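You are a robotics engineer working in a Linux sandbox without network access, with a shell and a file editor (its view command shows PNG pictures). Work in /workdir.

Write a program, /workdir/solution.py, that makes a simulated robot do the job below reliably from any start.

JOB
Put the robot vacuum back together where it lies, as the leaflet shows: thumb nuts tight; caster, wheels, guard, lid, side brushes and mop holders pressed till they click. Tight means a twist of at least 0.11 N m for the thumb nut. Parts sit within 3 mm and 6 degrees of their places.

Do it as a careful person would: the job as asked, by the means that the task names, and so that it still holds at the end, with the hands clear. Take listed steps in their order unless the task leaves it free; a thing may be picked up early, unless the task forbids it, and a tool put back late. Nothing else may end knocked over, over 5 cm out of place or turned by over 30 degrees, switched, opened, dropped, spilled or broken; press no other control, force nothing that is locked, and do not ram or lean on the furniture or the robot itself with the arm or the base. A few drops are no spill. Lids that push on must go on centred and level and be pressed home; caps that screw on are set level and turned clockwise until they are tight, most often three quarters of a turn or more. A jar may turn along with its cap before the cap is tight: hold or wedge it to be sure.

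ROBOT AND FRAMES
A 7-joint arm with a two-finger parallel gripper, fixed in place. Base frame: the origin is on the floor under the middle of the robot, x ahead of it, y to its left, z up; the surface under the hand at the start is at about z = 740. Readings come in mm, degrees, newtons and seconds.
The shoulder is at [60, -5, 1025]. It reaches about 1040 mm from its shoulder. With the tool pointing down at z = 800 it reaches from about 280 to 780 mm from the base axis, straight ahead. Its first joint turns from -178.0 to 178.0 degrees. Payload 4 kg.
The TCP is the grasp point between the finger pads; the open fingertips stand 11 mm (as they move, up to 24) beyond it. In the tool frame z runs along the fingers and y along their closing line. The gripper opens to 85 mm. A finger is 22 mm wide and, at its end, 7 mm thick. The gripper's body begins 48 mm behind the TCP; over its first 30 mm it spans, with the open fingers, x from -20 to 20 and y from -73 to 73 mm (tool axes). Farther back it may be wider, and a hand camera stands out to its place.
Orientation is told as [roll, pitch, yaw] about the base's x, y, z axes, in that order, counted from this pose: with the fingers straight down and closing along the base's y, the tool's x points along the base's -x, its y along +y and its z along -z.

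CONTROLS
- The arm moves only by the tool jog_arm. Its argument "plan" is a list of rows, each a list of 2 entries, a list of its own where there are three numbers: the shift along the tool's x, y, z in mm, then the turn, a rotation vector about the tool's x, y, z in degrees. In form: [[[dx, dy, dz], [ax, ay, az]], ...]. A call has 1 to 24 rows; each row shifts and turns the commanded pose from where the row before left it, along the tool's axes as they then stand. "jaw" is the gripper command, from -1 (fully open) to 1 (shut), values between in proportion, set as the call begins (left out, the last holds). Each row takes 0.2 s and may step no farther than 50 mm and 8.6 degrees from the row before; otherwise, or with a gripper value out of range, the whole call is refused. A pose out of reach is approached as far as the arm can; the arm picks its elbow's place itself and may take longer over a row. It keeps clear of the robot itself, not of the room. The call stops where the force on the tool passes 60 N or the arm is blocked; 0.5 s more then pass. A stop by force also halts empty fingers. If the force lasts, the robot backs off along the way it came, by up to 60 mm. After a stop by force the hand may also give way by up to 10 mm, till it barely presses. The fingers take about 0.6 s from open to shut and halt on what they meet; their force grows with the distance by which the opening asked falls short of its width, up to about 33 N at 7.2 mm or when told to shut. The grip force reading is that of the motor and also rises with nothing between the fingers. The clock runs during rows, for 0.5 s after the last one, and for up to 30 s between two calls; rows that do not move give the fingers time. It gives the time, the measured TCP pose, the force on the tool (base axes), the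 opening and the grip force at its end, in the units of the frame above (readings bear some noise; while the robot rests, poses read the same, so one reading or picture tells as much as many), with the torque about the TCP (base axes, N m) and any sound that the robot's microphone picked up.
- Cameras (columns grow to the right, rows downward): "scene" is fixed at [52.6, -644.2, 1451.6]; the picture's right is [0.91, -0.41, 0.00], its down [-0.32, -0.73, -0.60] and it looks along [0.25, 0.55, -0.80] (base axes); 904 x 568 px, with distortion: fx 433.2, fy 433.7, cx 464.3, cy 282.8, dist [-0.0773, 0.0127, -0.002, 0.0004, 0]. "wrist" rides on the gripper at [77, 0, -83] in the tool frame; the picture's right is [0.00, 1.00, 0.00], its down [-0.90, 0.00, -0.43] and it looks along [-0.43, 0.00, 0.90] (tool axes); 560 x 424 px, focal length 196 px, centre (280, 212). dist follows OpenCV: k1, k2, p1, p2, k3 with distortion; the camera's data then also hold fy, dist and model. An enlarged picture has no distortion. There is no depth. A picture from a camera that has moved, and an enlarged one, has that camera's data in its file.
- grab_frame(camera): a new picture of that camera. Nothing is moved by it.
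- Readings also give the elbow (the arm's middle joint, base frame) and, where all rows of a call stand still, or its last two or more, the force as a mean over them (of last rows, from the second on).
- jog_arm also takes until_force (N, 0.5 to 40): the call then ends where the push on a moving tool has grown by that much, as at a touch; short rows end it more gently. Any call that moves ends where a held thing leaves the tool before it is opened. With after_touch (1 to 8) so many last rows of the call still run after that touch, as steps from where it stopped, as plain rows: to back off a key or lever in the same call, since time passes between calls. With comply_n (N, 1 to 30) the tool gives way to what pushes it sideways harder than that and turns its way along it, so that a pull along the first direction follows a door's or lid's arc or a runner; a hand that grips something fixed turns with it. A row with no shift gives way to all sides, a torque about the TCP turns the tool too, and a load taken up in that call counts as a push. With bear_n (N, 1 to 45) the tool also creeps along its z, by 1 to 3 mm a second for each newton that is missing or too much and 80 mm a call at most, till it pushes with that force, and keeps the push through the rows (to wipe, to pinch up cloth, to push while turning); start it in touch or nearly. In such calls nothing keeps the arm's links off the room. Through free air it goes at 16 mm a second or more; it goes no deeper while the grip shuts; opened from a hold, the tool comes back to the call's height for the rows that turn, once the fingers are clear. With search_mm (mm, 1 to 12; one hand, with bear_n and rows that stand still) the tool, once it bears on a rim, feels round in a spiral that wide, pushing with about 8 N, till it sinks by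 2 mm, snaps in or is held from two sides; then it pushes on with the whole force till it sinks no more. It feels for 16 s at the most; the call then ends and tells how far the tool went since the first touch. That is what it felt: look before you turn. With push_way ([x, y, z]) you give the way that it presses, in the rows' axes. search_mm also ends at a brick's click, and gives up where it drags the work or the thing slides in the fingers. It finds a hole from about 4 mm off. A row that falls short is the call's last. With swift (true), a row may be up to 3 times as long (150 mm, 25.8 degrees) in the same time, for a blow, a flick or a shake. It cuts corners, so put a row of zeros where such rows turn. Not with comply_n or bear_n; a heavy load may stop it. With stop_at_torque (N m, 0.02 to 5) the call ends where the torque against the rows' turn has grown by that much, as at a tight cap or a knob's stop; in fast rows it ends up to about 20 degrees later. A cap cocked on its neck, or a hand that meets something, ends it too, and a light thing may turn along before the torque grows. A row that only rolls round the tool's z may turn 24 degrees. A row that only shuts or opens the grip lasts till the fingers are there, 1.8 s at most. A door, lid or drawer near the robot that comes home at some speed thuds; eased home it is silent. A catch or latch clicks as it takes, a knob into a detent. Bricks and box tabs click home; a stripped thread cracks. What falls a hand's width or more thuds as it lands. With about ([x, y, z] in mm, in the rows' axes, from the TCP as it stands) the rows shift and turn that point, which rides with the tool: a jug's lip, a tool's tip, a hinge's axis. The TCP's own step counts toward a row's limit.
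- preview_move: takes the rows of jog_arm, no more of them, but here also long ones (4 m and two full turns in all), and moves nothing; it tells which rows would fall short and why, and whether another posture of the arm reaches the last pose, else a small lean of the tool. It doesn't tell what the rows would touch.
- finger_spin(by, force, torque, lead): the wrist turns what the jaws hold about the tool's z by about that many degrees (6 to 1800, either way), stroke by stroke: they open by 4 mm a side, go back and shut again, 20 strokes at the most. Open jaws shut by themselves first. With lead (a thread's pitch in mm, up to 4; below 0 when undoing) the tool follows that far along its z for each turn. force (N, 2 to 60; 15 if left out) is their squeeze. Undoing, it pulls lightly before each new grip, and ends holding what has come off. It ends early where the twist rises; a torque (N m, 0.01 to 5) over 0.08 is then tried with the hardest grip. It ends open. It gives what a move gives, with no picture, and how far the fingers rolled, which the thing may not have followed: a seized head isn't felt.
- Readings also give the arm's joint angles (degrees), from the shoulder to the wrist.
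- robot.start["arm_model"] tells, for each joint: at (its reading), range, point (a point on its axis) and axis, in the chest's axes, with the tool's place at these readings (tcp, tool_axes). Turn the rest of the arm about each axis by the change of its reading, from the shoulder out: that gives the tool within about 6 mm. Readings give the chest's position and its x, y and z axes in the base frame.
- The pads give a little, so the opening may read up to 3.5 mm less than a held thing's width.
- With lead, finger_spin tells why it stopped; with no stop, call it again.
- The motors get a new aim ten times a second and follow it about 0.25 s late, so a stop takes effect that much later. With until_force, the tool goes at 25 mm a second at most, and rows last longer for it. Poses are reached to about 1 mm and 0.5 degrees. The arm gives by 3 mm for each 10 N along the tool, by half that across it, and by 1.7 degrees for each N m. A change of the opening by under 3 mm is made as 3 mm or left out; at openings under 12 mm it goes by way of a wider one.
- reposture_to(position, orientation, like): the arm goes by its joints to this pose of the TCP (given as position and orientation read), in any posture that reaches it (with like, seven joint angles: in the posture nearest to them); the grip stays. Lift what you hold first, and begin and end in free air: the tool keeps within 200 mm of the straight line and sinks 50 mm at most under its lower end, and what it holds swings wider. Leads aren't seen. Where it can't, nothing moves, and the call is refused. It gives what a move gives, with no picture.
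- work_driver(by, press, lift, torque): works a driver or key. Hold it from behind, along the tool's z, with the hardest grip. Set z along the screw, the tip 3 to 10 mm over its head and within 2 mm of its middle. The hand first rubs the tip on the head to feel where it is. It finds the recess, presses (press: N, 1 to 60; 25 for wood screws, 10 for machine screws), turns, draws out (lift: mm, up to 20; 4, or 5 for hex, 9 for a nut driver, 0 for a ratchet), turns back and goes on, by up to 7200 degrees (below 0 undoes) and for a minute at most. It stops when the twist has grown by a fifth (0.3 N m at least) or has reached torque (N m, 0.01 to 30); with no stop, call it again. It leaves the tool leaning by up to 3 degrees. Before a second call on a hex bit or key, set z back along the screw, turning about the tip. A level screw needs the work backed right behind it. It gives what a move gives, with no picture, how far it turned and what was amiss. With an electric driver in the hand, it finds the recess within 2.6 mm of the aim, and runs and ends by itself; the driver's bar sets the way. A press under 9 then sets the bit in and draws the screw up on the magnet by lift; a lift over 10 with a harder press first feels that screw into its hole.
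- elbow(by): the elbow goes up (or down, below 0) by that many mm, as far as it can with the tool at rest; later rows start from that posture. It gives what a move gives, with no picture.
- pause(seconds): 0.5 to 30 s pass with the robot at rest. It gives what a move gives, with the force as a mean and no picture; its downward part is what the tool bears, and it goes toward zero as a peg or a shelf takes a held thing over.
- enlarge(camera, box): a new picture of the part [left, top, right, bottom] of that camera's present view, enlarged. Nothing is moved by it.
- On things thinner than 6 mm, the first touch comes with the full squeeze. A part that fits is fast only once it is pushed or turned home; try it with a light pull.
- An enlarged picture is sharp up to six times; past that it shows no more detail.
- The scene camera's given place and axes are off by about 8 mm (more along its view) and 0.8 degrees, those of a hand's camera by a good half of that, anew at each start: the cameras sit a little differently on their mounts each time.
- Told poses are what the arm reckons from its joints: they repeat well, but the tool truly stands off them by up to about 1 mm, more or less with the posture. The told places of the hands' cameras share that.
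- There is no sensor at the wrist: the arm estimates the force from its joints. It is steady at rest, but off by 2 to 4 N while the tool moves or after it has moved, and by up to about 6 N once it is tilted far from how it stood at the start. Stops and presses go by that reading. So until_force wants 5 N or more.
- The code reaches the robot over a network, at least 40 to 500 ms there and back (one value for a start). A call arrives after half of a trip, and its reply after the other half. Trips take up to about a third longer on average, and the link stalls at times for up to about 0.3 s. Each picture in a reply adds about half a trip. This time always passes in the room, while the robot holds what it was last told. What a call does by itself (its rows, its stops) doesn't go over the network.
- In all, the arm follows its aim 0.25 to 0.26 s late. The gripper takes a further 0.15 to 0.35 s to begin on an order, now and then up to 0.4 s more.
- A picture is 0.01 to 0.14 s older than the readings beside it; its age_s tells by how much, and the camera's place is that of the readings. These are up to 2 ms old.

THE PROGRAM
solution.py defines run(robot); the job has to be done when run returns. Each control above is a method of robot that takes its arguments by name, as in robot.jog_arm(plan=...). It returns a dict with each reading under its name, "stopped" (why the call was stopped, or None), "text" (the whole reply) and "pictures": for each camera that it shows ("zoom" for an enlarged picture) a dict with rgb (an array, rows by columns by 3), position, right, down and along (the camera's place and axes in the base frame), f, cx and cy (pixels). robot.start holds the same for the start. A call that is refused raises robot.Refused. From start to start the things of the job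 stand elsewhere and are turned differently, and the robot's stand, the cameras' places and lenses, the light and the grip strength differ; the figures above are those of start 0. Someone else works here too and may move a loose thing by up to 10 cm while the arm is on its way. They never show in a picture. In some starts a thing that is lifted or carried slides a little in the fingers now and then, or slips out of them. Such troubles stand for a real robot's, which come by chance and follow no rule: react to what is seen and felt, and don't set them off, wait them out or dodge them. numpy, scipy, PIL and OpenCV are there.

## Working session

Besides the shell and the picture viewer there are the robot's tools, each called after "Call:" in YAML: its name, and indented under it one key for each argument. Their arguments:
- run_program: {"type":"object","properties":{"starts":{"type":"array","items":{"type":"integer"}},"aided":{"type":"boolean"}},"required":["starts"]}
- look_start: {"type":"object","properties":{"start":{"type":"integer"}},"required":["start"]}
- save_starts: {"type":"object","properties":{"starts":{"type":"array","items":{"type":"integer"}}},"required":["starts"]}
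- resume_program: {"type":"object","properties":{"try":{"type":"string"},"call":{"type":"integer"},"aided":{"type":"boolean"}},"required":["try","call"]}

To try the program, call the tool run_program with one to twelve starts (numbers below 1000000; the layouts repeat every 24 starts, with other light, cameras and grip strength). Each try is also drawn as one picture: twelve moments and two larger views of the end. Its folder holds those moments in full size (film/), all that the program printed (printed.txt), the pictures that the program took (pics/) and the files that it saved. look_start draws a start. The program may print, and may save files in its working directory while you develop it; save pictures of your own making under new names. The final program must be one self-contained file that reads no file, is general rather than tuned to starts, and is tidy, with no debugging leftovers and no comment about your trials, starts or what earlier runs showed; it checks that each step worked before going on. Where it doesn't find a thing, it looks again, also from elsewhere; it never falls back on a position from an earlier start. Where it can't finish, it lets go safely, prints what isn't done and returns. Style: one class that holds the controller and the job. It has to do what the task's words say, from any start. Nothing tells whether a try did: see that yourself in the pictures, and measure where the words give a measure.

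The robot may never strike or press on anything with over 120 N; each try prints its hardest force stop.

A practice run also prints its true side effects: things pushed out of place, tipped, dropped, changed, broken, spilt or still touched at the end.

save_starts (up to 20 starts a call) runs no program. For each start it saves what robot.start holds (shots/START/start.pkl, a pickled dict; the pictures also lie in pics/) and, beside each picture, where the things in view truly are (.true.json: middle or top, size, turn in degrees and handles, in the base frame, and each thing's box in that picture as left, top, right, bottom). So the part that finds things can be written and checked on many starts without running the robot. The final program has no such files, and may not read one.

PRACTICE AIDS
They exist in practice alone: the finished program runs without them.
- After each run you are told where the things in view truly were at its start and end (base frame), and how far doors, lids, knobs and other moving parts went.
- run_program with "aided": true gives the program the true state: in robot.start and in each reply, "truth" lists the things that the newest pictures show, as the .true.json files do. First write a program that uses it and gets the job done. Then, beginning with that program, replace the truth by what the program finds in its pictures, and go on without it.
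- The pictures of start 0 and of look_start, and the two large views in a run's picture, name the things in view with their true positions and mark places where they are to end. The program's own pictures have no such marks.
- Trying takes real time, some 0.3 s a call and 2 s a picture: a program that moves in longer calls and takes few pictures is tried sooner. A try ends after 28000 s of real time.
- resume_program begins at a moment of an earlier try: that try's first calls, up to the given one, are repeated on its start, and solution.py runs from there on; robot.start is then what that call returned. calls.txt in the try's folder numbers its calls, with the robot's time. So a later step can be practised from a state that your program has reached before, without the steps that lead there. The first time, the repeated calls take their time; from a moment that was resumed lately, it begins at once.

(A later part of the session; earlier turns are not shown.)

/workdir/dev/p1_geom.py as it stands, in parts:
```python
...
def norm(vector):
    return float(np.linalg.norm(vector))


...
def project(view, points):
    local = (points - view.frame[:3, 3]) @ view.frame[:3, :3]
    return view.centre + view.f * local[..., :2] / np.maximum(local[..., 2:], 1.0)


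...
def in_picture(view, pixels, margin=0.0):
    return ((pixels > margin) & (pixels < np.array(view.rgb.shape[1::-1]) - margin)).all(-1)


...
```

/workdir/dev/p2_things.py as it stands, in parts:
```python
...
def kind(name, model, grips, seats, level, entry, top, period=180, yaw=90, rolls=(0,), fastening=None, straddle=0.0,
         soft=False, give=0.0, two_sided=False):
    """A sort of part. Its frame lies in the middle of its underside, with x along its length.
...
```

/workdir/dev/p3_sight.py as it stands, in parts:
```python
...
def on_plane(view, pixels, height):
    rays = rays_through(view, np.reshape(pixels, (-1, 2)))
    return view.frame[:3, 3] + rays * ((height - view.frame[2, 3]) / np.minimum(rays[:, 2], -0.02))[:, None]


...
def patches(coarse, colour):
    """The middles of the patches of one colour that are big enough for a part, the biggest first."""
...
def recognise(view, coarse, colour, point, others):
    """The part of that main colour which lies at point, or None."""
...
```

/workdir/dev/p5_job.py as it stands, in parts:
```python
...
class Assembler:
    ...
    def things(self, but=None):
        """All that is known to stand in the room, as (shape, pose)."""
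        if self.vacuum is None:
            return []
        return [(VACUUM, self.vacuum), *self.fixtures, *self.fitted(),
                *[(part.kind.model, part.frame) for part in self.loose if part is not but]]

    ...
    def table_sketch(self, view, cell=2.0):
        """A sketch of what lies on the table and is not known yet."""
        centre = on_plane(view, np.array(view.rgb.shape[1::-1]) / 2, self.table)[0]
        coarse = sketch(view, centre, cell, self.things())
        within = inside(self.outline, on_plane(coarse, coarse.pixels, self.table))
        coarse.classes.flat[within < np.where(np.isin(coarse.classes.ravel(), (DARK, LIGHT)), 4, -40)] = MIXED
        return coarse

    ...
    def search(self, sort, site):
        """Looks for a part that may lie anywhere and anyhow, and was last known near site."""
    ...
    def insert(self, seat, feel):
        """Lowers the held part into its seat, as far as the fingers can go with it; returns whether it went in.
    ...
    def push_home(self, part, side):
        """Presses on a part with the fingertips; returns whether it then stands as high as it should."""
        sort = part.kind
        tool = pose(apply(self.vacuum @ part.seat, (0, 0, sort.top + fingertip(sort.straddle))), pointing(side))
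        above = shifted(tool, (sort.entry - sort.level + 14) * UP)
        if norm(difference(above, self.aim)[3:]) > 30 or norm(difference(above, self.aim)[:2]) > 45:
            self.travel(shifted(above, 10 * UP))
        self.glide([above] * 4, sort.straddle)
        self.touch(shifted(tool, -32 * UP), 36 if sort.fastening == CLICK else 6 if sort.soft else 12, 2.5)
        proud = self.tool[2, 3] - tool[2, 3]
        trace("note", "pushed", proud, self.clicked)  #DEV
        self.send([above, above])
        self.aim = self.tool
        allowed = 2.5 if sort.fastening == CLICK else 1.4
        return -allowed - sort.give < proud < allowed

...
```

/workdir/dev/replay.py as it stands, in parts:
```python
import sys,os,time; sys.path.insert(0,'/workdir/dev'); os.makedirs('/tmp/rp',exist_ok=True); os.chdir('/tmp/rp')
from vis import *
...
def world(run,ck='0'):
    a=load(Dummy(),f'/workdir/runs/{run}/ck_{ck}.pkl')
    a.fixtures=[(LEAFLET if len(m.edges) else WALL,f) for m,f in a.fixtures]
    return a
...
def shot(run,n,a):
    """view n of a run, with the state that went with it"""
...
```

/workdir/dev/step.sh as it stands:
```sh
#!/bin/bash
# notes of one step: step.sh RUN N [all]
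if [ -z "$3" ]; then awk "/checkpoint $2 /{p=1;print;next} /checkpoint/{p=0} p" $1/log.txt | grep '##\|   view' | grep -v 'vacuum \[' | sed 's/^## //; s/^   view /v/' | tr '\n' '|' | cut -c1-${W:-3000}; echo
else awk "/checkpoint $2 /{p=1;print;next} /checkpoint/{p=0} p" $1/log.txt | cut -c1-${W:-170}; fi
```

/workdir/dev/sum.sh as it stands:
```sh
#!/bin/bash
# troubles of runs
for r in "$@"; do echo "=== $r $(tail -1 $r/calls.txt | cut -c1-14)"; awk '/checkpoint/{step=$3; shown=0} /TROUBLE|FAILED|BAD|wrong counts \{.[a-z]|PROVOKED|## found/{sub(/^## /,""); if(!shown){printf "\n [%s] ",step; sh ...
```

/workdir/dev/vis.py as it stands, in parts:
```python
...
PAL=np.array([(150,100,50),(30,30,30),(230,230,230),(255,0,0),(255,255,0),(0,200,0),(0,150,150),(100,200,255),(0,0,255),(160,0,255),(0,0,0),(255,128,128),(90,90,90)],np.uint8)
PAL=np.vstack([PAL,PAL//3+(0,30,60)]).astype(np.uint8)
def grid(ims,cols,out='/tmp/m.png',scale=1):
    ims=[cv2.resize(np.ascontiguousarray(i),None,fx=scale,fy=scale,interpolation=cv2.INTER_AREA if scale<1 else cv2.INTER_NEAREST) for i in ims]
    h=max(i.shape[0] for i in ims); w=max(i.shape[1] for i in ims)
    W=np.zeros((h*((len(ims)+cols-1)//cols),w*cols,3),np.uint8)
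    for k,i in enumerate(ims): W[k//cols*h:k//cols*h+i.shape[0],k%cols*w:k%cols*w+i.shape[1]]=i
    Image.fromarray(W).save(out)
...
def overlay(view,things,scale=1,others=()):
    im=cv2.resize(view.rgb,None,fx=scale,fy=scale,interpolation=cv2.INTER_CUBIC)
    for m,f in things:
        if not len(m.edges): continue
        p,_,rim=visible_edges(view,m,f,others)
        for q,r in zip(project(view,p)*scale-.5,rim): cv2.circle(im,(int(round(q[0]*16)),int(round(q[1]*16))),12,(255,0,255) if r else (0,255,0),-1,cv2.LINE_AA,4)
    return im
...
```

Call:
run_program:
  starts: [60,61,62,63,64,52]
  aided: true

```text
start 60: the program ran to its end; ended at 2253 s after 1224 calls; force stops 1, the hardest at 64 N; side effects: none; picture: runs/027_start60/film.png
truly, at the start (base frame, mm): robot vacuum middle [430.0, -30.0, 780.0], turned -90.0 degrees; battery pack middle [654.0, 205.0, 755.0], turned 18.0 degrees; battery cover middle [460.0, 360.0, 747.0], turned -92.0 degrees; brush roller middle [265.0, 264.0, 754.0], turned -81.0 degrees; water cartridge middle [345.0, -486.0, 756.0], turned 16.0 degrees; dust cassette middle [315.0, -257.0, 760.0], turned -10.0 degrees; foam filter middle [280.0, -357.0, 746.0], turned 164.0 degrees; pleated filter middle [390.0, -352.0, 747.0], turned 110.0 degrees; mop pad middle [589.0, -278.0, 747.0], turned 109.0 degrees; mop pad middle [687.0, -374.0, 747.0], turned 80.0 degrees; thumb nut middle [469.0, 259.0, 746.0], turned -16.0 degrees; thumb nut middle [541.0, 225.0, 746.0], turned 157.0 degrees; ball caster middle [353.0, 474.0, 755.0], turned 23.0 degrees; drive wheel middle [660.0, 373.0, 758.0], turned -33.0 degrees; drive wheel middle [544.0, 417.0, 758.0], turned 171.0 degrees; roller guard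 middle [355.0, 271.0, 748.0], turned -94.0 degrees
truly, at the end (base frame, mm): robot vacuum middle [430.0, -30.0, 780.0], turned -90.0 degrees; battery cover middle [511.0, -30.0, 813.0], turned -91.0 degrees; brush roller middle [430.0, -30.0, 793.0], turned 90.0 degrees; water cartridge middle [373.0, -30.0, 800.0], turned 90.0 degrees; dust cassette middle [322.0, -31.0, 786.0], turned -90.0 degrees; mop pad middle [344.0, 63.0, 817.0], turned 158.0 degrees; mop pad middle [344.0, -124.0, 817.0], turned 65.0 degrees; thumb nut middle [510.0, -81.0, 816.0], turned -76.0 degrees; thumb nut middle [510.0, 21.0, 816.0], turned 111.0 degrees; ball caster middle [562.0, -30.0, 807.0], turned 91.0 degrees; drive wheel middle [430.0, 97.0, 807.0], turned -90.0 degrees; drive wheel middle [430.0, -157.0, 807.0], turned 90.0 degrees; roller guard middle [430.0, -30.0, 810.0], turned 90.0 degrees; side brush middle [519.0, 72.0, 814.0], turned -149.0 degrees; side brush middle [533.0, -140.0, 814.0], turned -29.0 degrees; cassette lid middle [322.0, -31.0, 812.0], turned 90.0 degrees

start 61: the program ran to its end; ended at 2289 s after 1274 calls; force stops 0; side effects: none; picture: runs/027_start61/film.png
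truly, at the start (base frame, mm): robot vacuum middle [561.0, -84.0, 780.0], turned -91.0 degrees; battery pack middle [652.0, 196.0, 755.0], turned 61.0 degrees; battery cover middle [596.0, 433.0, 747.0], turned 61.0 degrees; brush roller middle [400.0, 192.0, 754.0], turned -94.0 degrees; water cartridge middle [520.0, -449.0, 756.0], turned -84.0 degrees; dust cassette middle [449.0, -330.0, 760.0], turned -93.0 degrees; foam filter middle [523.0, -315.0, 746.0], turned -88.0 degrees; pleated filter middle [454.0, -442.0, 747.0], turned 106.0 degrees; mop pad middle [705.0, -319.0, 747.0], turned -18.0 degrees; mop pad middle [765.0, -411.0, 747.0], turned -132.0 degrees; thumb nut middle [446.0, 455.0, 746.0], turned 115.0 degrees; thumb nut middle [511.0, 386.0, 746.0], turned -3.0 degrees; ball caster middle [441.0, 385.0, 755.0], turned -73.0 degrees; drive wheel middle [756.0, 178.0, 758.0], turned 22.0 degrees; drive wheel middle [713.0, 334.0, 758.0], turned 101.0 degrees; roller guard middle [515.0, 204.0, 748.0], turned -66.0 degrees
truly, at the end (base frame, mm): robot vacuum middle [561.0, -84.0, 780.0], turned -91.0 degrees; battery cover middle [642.0, -86.0, 813.0], turned 89.0 degrees; brush roller middle [561.0, -84.0, 793.0], turned 89.0 degrees; water cartridge middle [503.0, -83.0, 800.0], turned -91.0 degrees; dust cassette middle [453.0, -82.0, 786.0], turned 89.0 degrees; mop pad middle [477.0, 10.0, 817.0], turned 10.0 degrees; mop pad middle [473.0, -176.0, 817.0], turned 7.0 degrees; thumb nut middle [642.0, -34.0, 816.0], turned 81.0 degrees; thumb nut middle [640.0, -136.0, 816.0], turned -90.0 degrees; ball caster middle [693.0, -86.0, 807.0], turned -91.0 degrees; drive wheel middle [563.0, 43.0, 807.0], turned 89.0 degrees; drive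 wheel middle [559.0, -211.0, 807.0], turned 89.0 degrees; roller guard middle [561.0, -84.0, 810.0], turned 89.0 degrees; side brush middle [666.0, 16.0, 814.0], turned -31.0 degrees; side brush middle [655.0, -184.0, 814.0], turned 89.0 degrees; cassette lid middle [453.0, -82.0, 812.0], turned -91.0 degrees

start 62: the program ran to its end; ended at 3271 s after 1654 calls; force stops 1, the hardest at 62 N; side effects: none; picture: runs/027_start62/film.png
truly, at the start (base frame, mm): robot vacuum middle [396.0, -60.0, 780.0], turned -91.0 degrees; battery pack middle [295.0, 406.0, 755.0], turned -101.0 degrees; battery cover middle [464.0, 322.0, 747.0], turned -77.0 degrees; brush roller middle [266.0, 246.0, 754.0], turned -78.0 degrees; water cartridge middle [580.0, -503.0, 756.0], turned 90.0 degrees; dust cassette middle [263.0, -365.0, 760.0], turned -98.0 degrees; foam filter middle [358.0, -335.0, 746.0], turned 170.0 degrees; pleated filter middle [744.0, -427.0, 747.0], turned 88.0 degrees; mop pad middle [602.0, -306.0, 747.0], turned 76.0 degrees; mop pad middle [561.0, -401.0, 747.0], turned -89.0 degrees; thumb nut middle [458.0, 136.0, 746.0], turned -12.0 degrees; thumb nut middle [633.0, 274.0, 746.0], turned -178.0 degrees; ball caster middle [434.0, 448.0, 755.0], turned 65.0 degrees; drive wheel middle [630.0, 192.0, 758.0], turned -5.0 degrees; drive wheel middle [547.0, 318.0, 771.0], turned 4.0 degrees; roller guard middle [364.0, 233.0, 748.0], turned -86.0 degrees
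truly, at the end (base frame, mm): robot vacuum middle [397.0, -60.0, 780.0], turned -91.0 degrees; battery cover middle [478.0, -62.0, 813.0], turned -91.0 degrees; brush roller middle [396.0, -61.0, 793.0], turned 89.0 degrees; water cartridge middle [339.0, -60.0, 800.0], turned 89.0 degrees; dust cassette middle [288.0, -60.0, 786.0], turned -91.0 degrees; mop pad middle [311.0, 33.0, 817.0], turned 121.0 degrees; mop pad middle [309.0, -153.0, 817.0], turned -75.0 degrees; thumb nut middle [476.0, -112.0, 816.0], turned 1.0 degrees; thumb nut middle [477.0, -10.0, 816.0], turned 122.0 degrees; ball caster middle [529.0, -62.0, 807.0], turned 89.0 degrees; drive wheel middle [395.0, -187.0, 807.0], turned 89.0 degrees; drive wheel middle [398.0, 66.0, 807.0], turned -91.0 degrees; roller guard middle [397.0, -60.0, 810.0], turned 89.0 degrees; side brush middle [484.0, -171.0, 814.0], turned -151.0 degrees; side brush middle [495.0, 52.0, 814.0], turned 86.0 degrees; cassette lid middle [288.0, -60.0, 812.0], turned 89.0 degrees

start 63: the program ran to its end; ended at 2688 s after 1374 calls; force stops 1, the hardest at 63 N; side effects: none; picture: runs/027_start63/film.png
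truly, at the start (base frame, mm): robot vacuum middle [530.0, -30.0, 780.0], turned -90.0 degrees; battery pack middle [650.0, 197.0, 755.0], turned -120.0 degrees; battery cover middle [539.0, 446.0, 747.0], turned -179.0 degrees; brush roller middle [344.0, 268.0, 754.0], turned 81.0 degrees; water cartridge middle [387.0, -508.0, 756.0], turned 149.0 degrees; dust cassette middle [376.0, -247.0, 760.0], turned 3.0 degrees; foam filter middle [498.0, -365.0, 746.0], turned -112.0 degrees; pleated filter middle [467.0, -489.0, 747.0], turned 81.0 degrees; mop pad middle [738.0, -265.0, 747.0], turned -123.0 degrees; mop pad middle [726.0, -375.0, 747.0], turned 9.0 degrees; thumb nut middle [562.0, 182.0, 746.0], turned -159.0 degrees; thumb nut middle [850.0, 325.0, 746.0], turned 143.0 degrees; ball caster middle [571.0, 259.0, 755.0], turned -156.0 degrees; drive wheel middle [597.0, 351.0, 758.0], turned 66.0 degrees; drive wheel middle [736.0, 227.0, 758.0], turned -1.0 degrees; roller guard middle [450.0, 267.0, 748.0], turned -89.0 degrees
truly, at the end (base frame, mm): robot vacuum middle [530.0, -30.0, 780.0], turned -90.0 degrees; battery cover middle [611.0, -31.0, 813.0], turned 90.0 degrees; brush roller middle [531.0, -30.0, 793.0], turned -90.0 degrees; water cartridge middle [472.0, -30.0, 800.0], turned -89.0 degrees; dust cassette middle [422.0, -30.0, 786.0], turned -90.0 degrees; mop pad middle [444.0, -123.0, 817.0], turned -125.0 degrees; mop pad middle [444.0, 63.0, 817.0], turned 53.0 degrees; thumb nut middle [611.0, 21.0, 816.0], turned -56.0 degrees; thumb nut middle [610.0, -81.0, 816.0], turned -23.0 degrees; ball caster middle [662.0, -30.0, 807.0], turned 0.0 degrees; drive wheel middle [531.0, 97.0, 807.0], turned 90.0 degrees; drive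 wheel middle [530.0, -157.0, 807.0], turned -90.0 degrees; roller guard middle [530.0, -30.0, 810.0], turned 90.0 degrees; side brush middle [627.0, 84.0, 814.0], turned 90.0 degrees; side brush middle [633.0, -140.0, 814.0], turned -30.0 degrees; cassette lid middle [422.0, -30.0, 812.0], turned -90.0 degrees

start 64: the program ran to its end; ended at 2137 s after 1165 calls; force stops 0; side effects: none; picture: runs/027_start64/film.png
truly, at the start (base frame, mm): robot vacuum middle [524.0, 18.0, 780.0], turned -93.0 degrees; battery pack middle [613.0, 274.0, 755.0], turned 71.0 degrees; battery cover middle [613.0, 554.0, 747.0], turned -158.0 degrees; brush roller middle [377.0, 321.0, 754.0], turned -96.0 degrees; water cartridge middle [592.0, -420.0, 756.0], turned 147.0 degrees; dust cassette middle [377.0, -229.0, 760.0], turned -104.0 degrees; foam filter middle [466.0, -209.0, 746.0], turned -85.0 degrees; pleated filter middle [472.0, -370.0, 747.0], turned -95.0 degrees; mop pad middle [699.0, -217.0, 747.0], turned 50.0 degrees; mop pad middle [698.0, -327.0, 747.0], turned -114.0 degrees; thumb nut middle [360.0, 507.0, 746.0], turned -85.0 degrees; thumb nut middle [440.0, 560.0, 746.0], turned -95.0 degrees; ball caster middle [395.0, 456.0, 755.0], turned 164.0 degrees; drive wheel middle [823.0, 258.0, 758.0], turned -66.0 degrees; drive wheel middle [739.0, 406.0, 758.0], turned 97.0 degrees; roller guard middle [479.0, 315.0, 748.0], turned -94.0 degrees
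truly, at the end (base frame, mm): robot vacuum middle [524.0, 18.0, 780.0], turned -92.0 degrees; battery cover middle [605.0, 14.0, 813.0], turned -92.0 degrees; brush roller middle [524.0, 17.0, 793.0], turned -93.0 degrees; water cartridge middle [467.0, 21.0, 800.0], turned -92.0 degrees; dust cassette middle [416.0, 22.0, 786.0], turned 88.0 degrees; mop pad middle [434.0, -71.0, 817.0], turned 47.0 degrees; mop pad middle [442.0, 114.0, 817.0], turned -71.0 degrees; thumb nut middle [607.0, 65.0, 816.0], turned -149.0 degrees; thumb nut middle [602.0, -37.0, 816.0], turned -171.0 degrees; ball caster middle [656.0, 12.0, 807.0], turned -93.0 degrees; drive wheel middle [530.0, 145.0, 807.0], turned 88.0 degrees; drive wheel middle [519.0, -109.0, 807.0], turned -92.0 degrees; roller guard middle [524.0, 18.0, 810.0], turned -92.0 degrees; side brush middle [616.0, -84.0, 814.0], turned 87.0 degrees; side brush middle [618.0, 116.0, 814.0], turned -154.0 degrees; cassette lid middle [416.0, 22.0, 812.0], turned 87.0 degrees

start 52: the program ran to its end; ended at 2211 s after 1255 calls; force stops 0; side effects: none; picture: runs/027_start52/film.png
truly, at the start (base frame, mm): robot vacuum middle [567.0, 210.0, 780.0], turned -89.0 degrees; battery pack middle [763.0, 503.0, 755.0], turned -108.0 degrees; battery cover middle [642.0, 686.0, 747.0], turned 176.0 degrees; brush roller middle [346.0, 502.0, 754.0], turned -90.0 degrees; water cartridge middle [678.0, -287.0, 756.0], turned 2.0 degrees; dust cassette middle [366.0, -50.0, 760.0], turned 48.0 degrees; foam filter middle [481.0, -45.0, 746.0], turned -103.0 degrees; pleated filter middle [461.0, -179.0, 747.0], turned -163.0 degrees; mop pad middle [717.0, -5.0, 747.0], turned -92.0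 degrees; mop pad middle [696.0, -83.0, 747.0], turned -89.0 degrees; thumb nut middle [696.0, 443.0, 746.0], turned 27.0 degrees; thumb nut middle [672.0, 557.0, 746.0], turned -68.0 degrees; ball caster middle [337.0, 620.0, 755.0], turned 15.0 degrees; drive wheel middle [588.0, 460.0, 758.0], turned -105.0 degrees; drive wheel middle [383.0, 787.0, 758.0], turned 16.0 degrees; roller guard middle [461.0, 570.0, 748.0], turned -82.0 degrees
truly, at the end (base frame, mm): robot vacuum middle [567.0, 211.0, 780.0], turned -89.0 degrees; battery cover middle [648.0, 212.0, 813.0], turned -89.0 degrees; brush roller middle [567.0, 210.0, 793.0], turned -89.0 degrees; water cartridge middle [510.0, 210.0, 800.0], turned 91.0 degrees; dust cassette middle [459.0, 209.0, 786.0], turned 91.0 degrees; mop pad middle [483.0, 116.0, 817.0], turned -76.0 degrees; mop pad middle [479.0, 301.0, 817.0], turned -57.0 degrees; thumb nut middle [648.0, 161.0, 816.0], turned -11.0 degrees; thumb nut middle [646.0, 263.0, 816.0], turned 136.0 degrees; ball caster middle [699.0, 213.0, 807.0], turned 91.0 degrees; drive wheel middle [565.0, 338.0, 807.0], turned 91.0 degrees; drive wheel middle [570.0, 84.0, 807.0], turned -89.0 degrees; roller guard middle [567.0, 211.0, 810.0], turned -89.0 degrees; side brush middle [658.0, 102.0, 814.0], turned -149.0 degrees; side brush middle [668.0, 315.0, 814.0], turned -28.0 degrees; cassette lid middle [459.0, 209.0, 812.0], turned 91.0 degrees
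```

```bash
cd /workdir; cat runs/027_*/log.txt | grep -c PROVOKED; dev/sum.sh runs/027_* | grep -v "^ \[[0-9]*\] \(PROVOKED [a-z ]*; \)\?!slip; found [^;]*; $" | cut -c1-420; for r in runs/027_start6[0-2]; do for s in 12 16; do dev/step.sh $r $s | grep -o 'lowered.*'; done; done
```

```text
48
=== runs/027_start52 1255 2211.1 s 

 [] wrong counts {'ball caster': 0}; 
 [16] PROVOKED mop holder; !slip; found [588.11 -80.50 756.15] [0.00 -0.00 -1.00] 1.40; found [461.60 -288.41 740.11] [-0.01 -0.00 1.00] 1.33; 
=== runs/027_start60 1224 2252.9 s 

 [0] !the fingers met something; found [404.63 -448.59 740.26] [-0.00 0.01 1.00] 1.40; 
 [6] PROVOKED brush roller; !slip; found [355.23 218.18 764.37] [0.12 -0.99 -0.02] 1.06; found [516.36 244.70 753.77] [-0.01 -1.00 0.00] 1.23; found [602.71 216.88 739.75] [0.00 0.02 1.00] 1.27; 
=== runs/027_start61 1274 2289.2 s 

=== runs/027_start62 1654 3271.2 s 

 [0] !the fingers did not close on it; found [508.67 -476.60 739.83] [-0.00 0.00 1.00] 1.36; 
 [2] PROVOKED low battery pack; !slip; found [465.42 -60.76 799.10] [-0.02 -0.67 0.74] 1.24; found [340.28 442.53 739.73] [-0.01 0.02 1.00] 1.40; 
 [5] PROVOKED thumb nut; !slip; found [495.86 -37.57 820.80] [-1.00 0.00 0.02] 1.35; found [354.20 437.44 738.49] [-0.03 0.01 1.00] 1.23; 
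=== runs/027_start63 1374 2688.1 s 

 [] wrong counts {'foam filter': 2}; 
 [1] PROVOKED low ball caster; !it does not go home; found [672.61 -30.62 801.54] [-0.00 -0.73 0.69] 1.30; 
 [11] PROVOKED low cassette lid; 
=== runs/027_start64 1165 2136.9 s 

lowered -0.72 5 -4.06 True|lowered -0.72 5 -4.06 True|pushed -0.04 True|
lowered -2.67 5 -6.00 True|lowered -2.67 5 -6.00 True|pushed -0.28 True|
lowered 0.15 5 -4.42 True|lowered 0.15 5 -4.42 True|pushed 0.09 True|
lowered -0.30 5 -3.88 True|lowered -0.30 5 -3.88 True|pushed 0.13 True|
lowered 4.19 5 -4.03 False|lowered 4.19 5 -4.03 False|pushed 0.10 True|
lowered -0.02 5 -3.81 True|lowered -0.02 5 -3.81 True|pushed 0.36 True|
```

```bash
cd /workdir; cat runs/027_*/log.txt runs/024_*/log.txt | grep '## spun' | sed 's/.*\] [0-9.]* [-0-9.]* *//' | sed 's/[0-9][0-9.]*/N/g' | sort | uniq -c | cut -c1-260; cat runs/027_*/log.txt | grep -o 'stopped in row [0-9]*: [^{]*' | sed 's/[0-9][0-9.]*/N/g' | sort | uniq -c | cut -c1-200; for r in runs/027_* runs/024_*; do awk '/checkpoint/{s=$3} /stopped in row/&&!/TOUCH|sank/{print FILENAME,s,substr($0,1,190)}' $r/log.txt; done | cut -c6-215 | head -20; cat runs/02[47]_*/log.txt | grep -o "'heard': [^}]*" | sort | uniq -c
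```

```text
     73 
     24 the twist at the wrist rose to the torque asked for
    255 stopped in row N: TOUCH 
      3 stopped in row N: the force on the tool passed its limit at N N (the readings are from after the stop) 
      2 stopped in row N: the held thing left the tool 
027_start60/log.txt 14    t1810 [431.60 96.60 862.00] lean 0 F [0.80 0.30 2.60] w 0.00 23.40 j3 -0 j7 -14 err 32.5 stopped in row 7: the force on the tool passed its limit at 64 N (the readings are from after t
027_start62/log.txt 15    t3032 [396.20 -188.30 862.10] lean 0 F [-1.70 0.20 4.20] w 0.00 26.80 j3 10 j7 35 err 32.2 stopped in row 7: the force on the tool passed its limit at 62 N (the readings are from after
027_start63/log.txt 9    t1469 [497.90 -365.20 767.60] lean 0 F [0.60 1.40 0.80] w 34.00 2.90 j3 3 j7 -70 err 1.0 stopped in row 4: the held thing left the tool 
027_start63/log.txt 14    t2198 [530.10 96.40 861.70] lean 0 F [-2.30 -0.80 4.10] w 0.00 26.90 j3 18 j7 0 err 32.1 stopped in row 7: the force on the tool passed its limit at 63 N (the readings are from after t
027_start64/log.txt 9    t1214 [464.30 -116.90 832.10] lean 0 F [0.90 0.80 0.20] w 34.00 3.30 j3 0 j7 -6 err 0.4 stopped in row 4: the held thing left the tool 
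024_start49/log.txt 6    t1391 [582.00 -45.50 836.70] lean 15 F [-0.50 0.80 -0.90] w 12.90 0.40 j3 -10 j7 69 err 1.0 stopped in row 8: the held thing left the tool 
024_start49/log.txt 6    t1610 [475.60 471.80 816.90] lean 20 F [-0.20 -0.40 0.60] w 15.80 0.10 j3 -1 j7 -11 err 0.6 stopped in row 3: the held thing left the tool 
024_start49/log.txt 6    t1772 [559.30 383.10 870.30] lean 52 F [0.80 1.70 1.70] w 15.80 0.10 j3 13 j7 -4 err 63.2 stopped in row 8: the held thing left the tool {'heard': 'thud'}
024_start49/log.txt 9    t2283 [481.00 -20.30 838.70] lean 13 F [1.30 -1.10 1.80] w 34.00 2.80 j3 -3 j7 79 err 0.9 stopped in row 4: the held thing left the tool 
024_start49/log.txt 15    t2854 [459.90 307.30 869.60] lean 44 F [1.40 0.20 2.00] w 51.50 0.00 j3 4 j7 32 err 60.6 stopped in row 5: the held thing left the tool 
024_start50/log.txt 6    t1598 [566.60 262.00 970.50] lean 75 F [-2.20 0.30 1.80] w 15.50 0.10 j3 14 j7 -126 err 0.9 stopped in row 10: the held thing left the tool {'heard': 'thud'}
024_start51/log.txt 10    t1530 [326.70 -41.70 870.20] lean 0 F [1.50 -1.80 -0.30] w 30.70 0.10 j3 16 j7 -75 err 0.5 stopped in row 4: the held thing left the tool 
024_start51/log.txt 14    t2082 [469.10 271.30 870.60] lean 31 F [2.50 -0.70 2.30] w 50.90 0.00 j3 -44 j7 124 err 16.0 stopped in row 14: the held thing left the tool 
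024_start51/log.txt 14    t2590 [406.00 90.30 861.80] lean 0 F [-2.20 -0.60 8.20] w 0.00 31.80 j3 -17 j7 -25 err 31.7 stopped in row 7: the force on the tool passed its limit at 66 N (the readings are from afte
024_start51/log.txt 15    t2731 [407.60 -163.20 861.90] lean 0 F [-2.10 0.80 7.30] w 0.00 33.00 j3 3 j7 28 err 31.8 stopped in row 7: the force on the tool passed its limit at 64 N (the readings are from after 
024_start53/log.txt 9    t2385 [392.00 -323.50 767.00] lean 0 F [-1.10 0.00 1.70] w 33.60 3.00 j3 2 j7 -31 err 0.6 stopped in row 4: the held thing left the tool 
024_start53/log.txt 14    t2950 [467.20 49.60 861.90] lean 0 F [-1.40 -0.40 3.90] w 0.00 29.80 j3 11 j7 1 err 32.2 stopped in row 6: the force on the tool passed its limit at 62 N (the readings are from after t
024_start53/log.txt 15    t3061 [468.60 -204.70 861.80] lean 0 F [-1.90 -0.20 6.00] w 0.00 29.30 j3 8 j7 32 err 31.9 stopped in row 7: the force on the tool passed its limit at 62 N (the readings are from after
024_start58/log.txt 12    t2044 [476.20 -540.60 871.20] lean 15 F [-0.50 0.90 -0.80] w 16.40 0.10 j3 -5 j7 -31 err 292.1 stopped in row 6: the held thing left the tool {'heard': 'thud'}
024_start59/log.txt 1    t307 [339.90 492.30 870.70] lean 0 F [1.90 0.20 -0.70] w 20.40 0.00 j3 1 j7 36 err 197.3 stopped in row 4: the held thing left the tool 
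     85 'heard': 'snap'
      3 'heard': 'snap', 'stops so far': '1, the hardest at 62 N'
      3 'heard': 'snap', 'stops so far': '1, the hardest at 63 N'
      5 'heard': 'snap', 'stops so far': '1, the hardest at 64 N'
      1 'heard': 'snap', 'stops so far': '1, the hardest at 66 N'
      2 'heard': 'snap', 'stops so far': '2, the hardest at 62 N'
      2 'heard': 'snap', 'stops so far': '2, the hardest at 66 N'
      3 'heard': 'thud'
      1 'heard': 'thud, thud'
```

```bash
cd /workdir; sed -i 's/else 6 if sort.soft else 12, 2.5)/else 6 if sort.soft else 12, 1.5)/' dev/p5_job.py; grep -h "wrong counts" runs/01[7-9]*/log.txt runs/02*/log.txt | sort | uniq -c | cut -c1-120; W=400 dev/step.sh runs/027_start52 1; cat > /tmp/t.py <<'E'
import sys; sys.path.insert(0,'/workdir/dev')
from replay import *
ims=[]
for run,pt in (('027_start52',(337,620,755)),('024_start51',(440,239,755)),('024_start58',(269,11,746))):
    n=1; k=0
    while k<4 and n<40:
        a=world(run,0); v=shot(run,n,a); n+=1
        q=project(v,np.array(pt,float))
        if in_picture(v,q,12) and v.f<300:
            x,y=q.astype(int); k+=1
            c=a.table_sketch(v); C=cv2.resize(PAL[c.classes],(560,424),interpolation=cv2.INTER_NEAREST)
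            crop=lambda i: cv2.resize(np.pad(i,((40,40),(40,40),(0,0)))[y:y+80,x:x+80],(180,180),interpolation=cv2.INTER_NEAREST)
            ims+=[crop(v.rgb),crop(C)]; out=[]
            p3_sight.DEBUG=lambda s,f,*r: out.append((s.name.split()[1],np.round(r[1:],2)))
            col=LIGHT if pt[2]>750 else YELLOW
            P=[on_plane(c,m,a.table+10)[0] for m in patches(c,col)]; P=[p for p in P if norm((p-pt)[:2])<40]
            r=P and recognise(v,c,col,P[0]-10*UP,a.things())
            print(run,n-1,len(P),r and r.kind.name,out[:4])
    ims+=[np.zeros((180,180,3),np.uint8)]*(2*(4-k))
grid(ims,8)
E
cd /tmp; python t.py
```

```text
      2 ## wrong counts {'ball caster': 0}
      1 ## wrong counts {'ball caster': 2, 'foam filter': 3}
      1 ## wrong counts {'ball caster': 2}
      1 ## wrong counts {'battery cover': 2, 'foam filter': 2}
      1 ## wrong counts {'battery cover': 2, 'foam filter': 4}
      1 ## wrong counts {'battery cover': 3}
      1 ## wrong counts {'battery cover': 4, 'foam filter': 2}
      2 ## wrong counts {'foam filter': 2}
      3 ## wrong counts {'foam filter': 3}
      1 ## wrong counts {'foam filter': 4}
      1 ## wrong counts {'pleated filter': 0}
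      1 ## wrong counts {'side brush': 1}
      1 ## wrong counts {'water cartridge': 0, 'ball caster': 2}
      1 ## wrong counts {'water cartridge': 0, 'foam filter': 2}
     28 ## wrong counts {}
#### checkpoint 1 call 132|deck 0.94 [-0.21 -0.52 -0.31 -0.00 -0.00 0.01]|v23|v24|v25|v26|v27|v28|v29|v30|v31|v32|v33|located ball caster [317.36 615.56 755.57] 0.00 1.58|v34|move ball caster final False tilt 0 skew 0|v35|approach [0.00 -0.16 0.00 0.00 0.00 0.17] 0.83|gripped ball caster 41 40.70 34.10 [-0.09 0.01 0.68]|hold [0.14 0.30 0.03 0.03 -0.01 -0.24] 0.89|v36|hold [0.05 0.08 -0.04 -0.01 -0

024_start58 26 0 [] []
024_start58 28 0 [] []
024_start58 36 0 [] []
```

View /tmp/m.png

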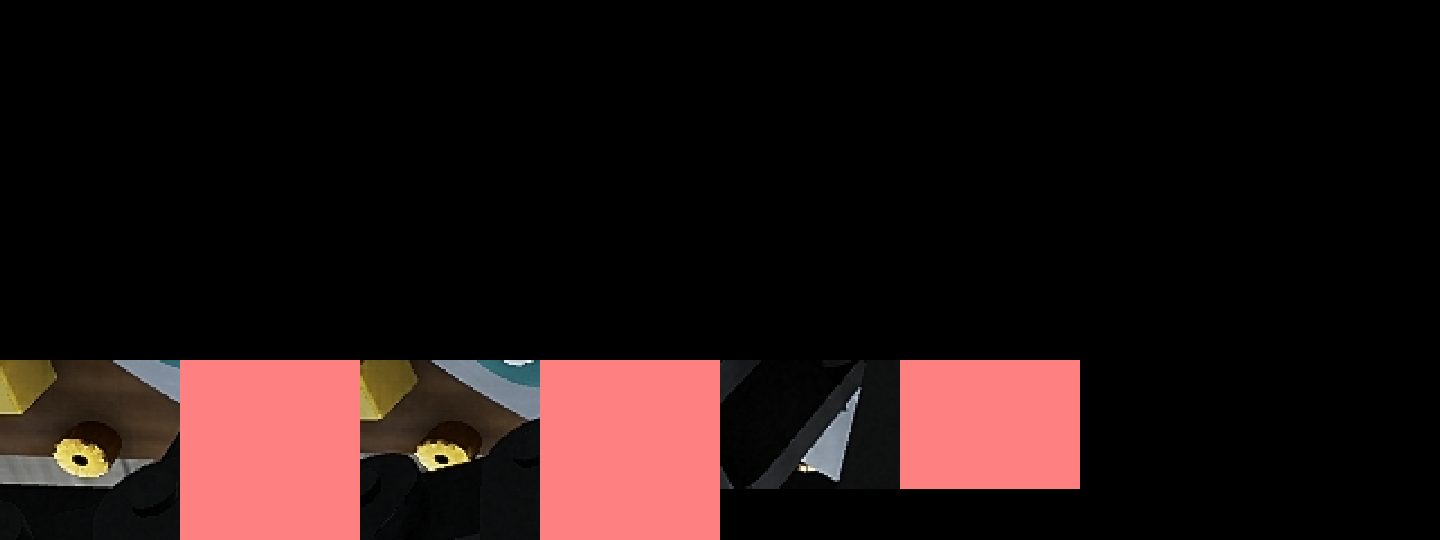

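```bash
cd /tmp; sed -i 's/v.f<300/not a.held and v.f<460/; s/k<4 and n<40/k<4 and n<34/' t.py; python t.py
```

```text
027_start52 10 0 [] []
027_start52 11 0 [] []
027_start52 32 0 [] []
027_start52 33 0 [] []
024_start51 8 0 [] []
024_start51 10 0 [] []
024_start51 11 0 [] []
024_start51 15 0 [] []
024_start58 7 0 [] []
024_start58 12 0 [] []
024_start58 29 0 [] []
```

View /tmp/m.png

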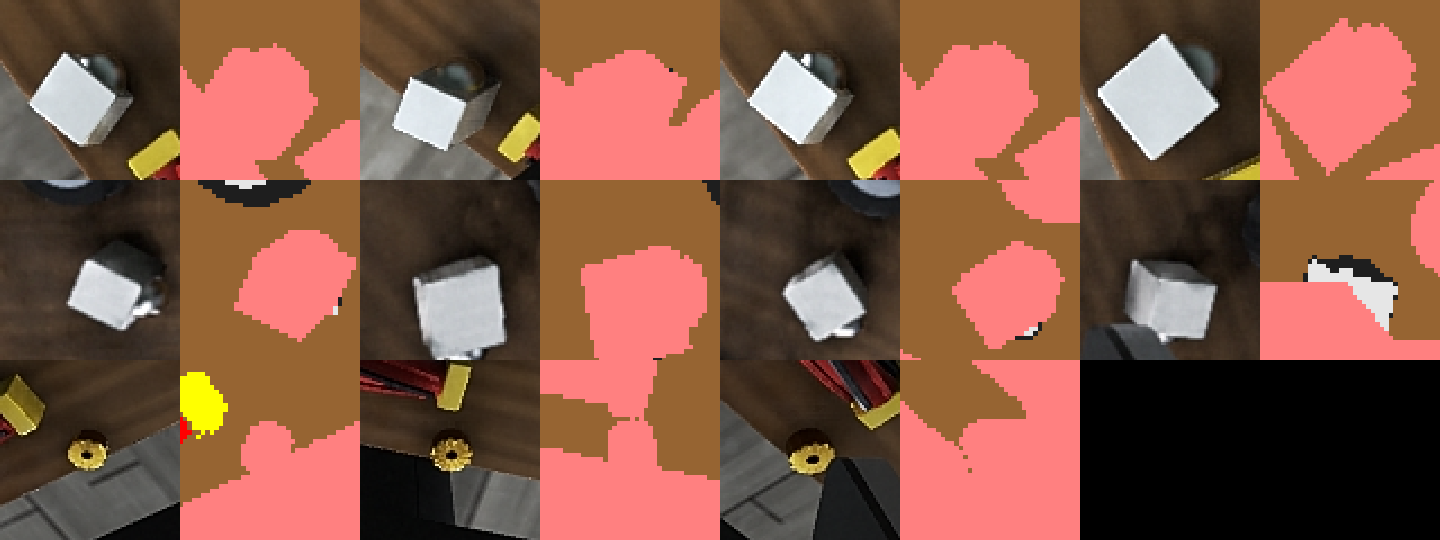

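```bash
cd /workdir; for r in 027_start52 024_start51; do grep -A1 "forget ball" runs/$r/log.txt | head -4 | tr '\n' ' '; echo; done; W=500 dev/step.sh runs/024_start58 5; cat runs/02*/log.txt | grep "## forget" | awk '{print $3,$4}' | sort | uniq -c; cat > /tmp/t.py <<'E'
import sys,re; sys.path.insert(0,'/workdir/dev')
from replay import *
ims=[]
for run,pt in (('027_start52',(337,620,755)),('024_start51',(440,239,755))):
    txt=open(f'/workdir/runs/{run}/log.txt').read(); n=int(re.search(r'forget ball.*?view (\d+)',txt,re.S).group(1))
    a=world(run,0); shot(run,n-1,a); L=a.loose; v=shot(run,n,a); ims.append(overlay(v,[(p.kind.model,p.frame) for p in L])); ims.append(PAL[v.classes])
grid(ims,4,scale=0.7)
E
cd /tmp; python t.py
```

```text
## forget ball caster 0.33 0.63    view 14 
## forget ball caster 0.51 0.33    view 15 
#### checkpoint 5 call 442|deck 0.93 [0.08 -0.53 -0.40 -0.00 -0.00 -0.05]|v86|on table? [272.17 12.07 755.21]|any 4|found thumb nut [269.50 11.48 739.97] [0.02 0.03 1.00] 1.30|v87|ribs 0.15 top 1.00|v88|move thumb nut final False tilt -15 skew 0|v89|approach [-0.17 -0.04 0.00 -0.00 0.00 0.00] 0.87|gripped thumb nut 22.50 22.90 27.30 [-0.59 0.28 0.00]|PROVOKED thumb nut|TROUBLE thumb nut it slipped out of the fingers|v90|v91|on deck? 16.17 34.60 199.15 197.28|on deck? -192.41 185.53 -37.57 3.72|o

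      6 ball caster
      3 battery cover
      1 drive wheel
      9 foam filter
      1 pleated filter
      1 roller guard
      1 side brush
      2 water cartridge
```

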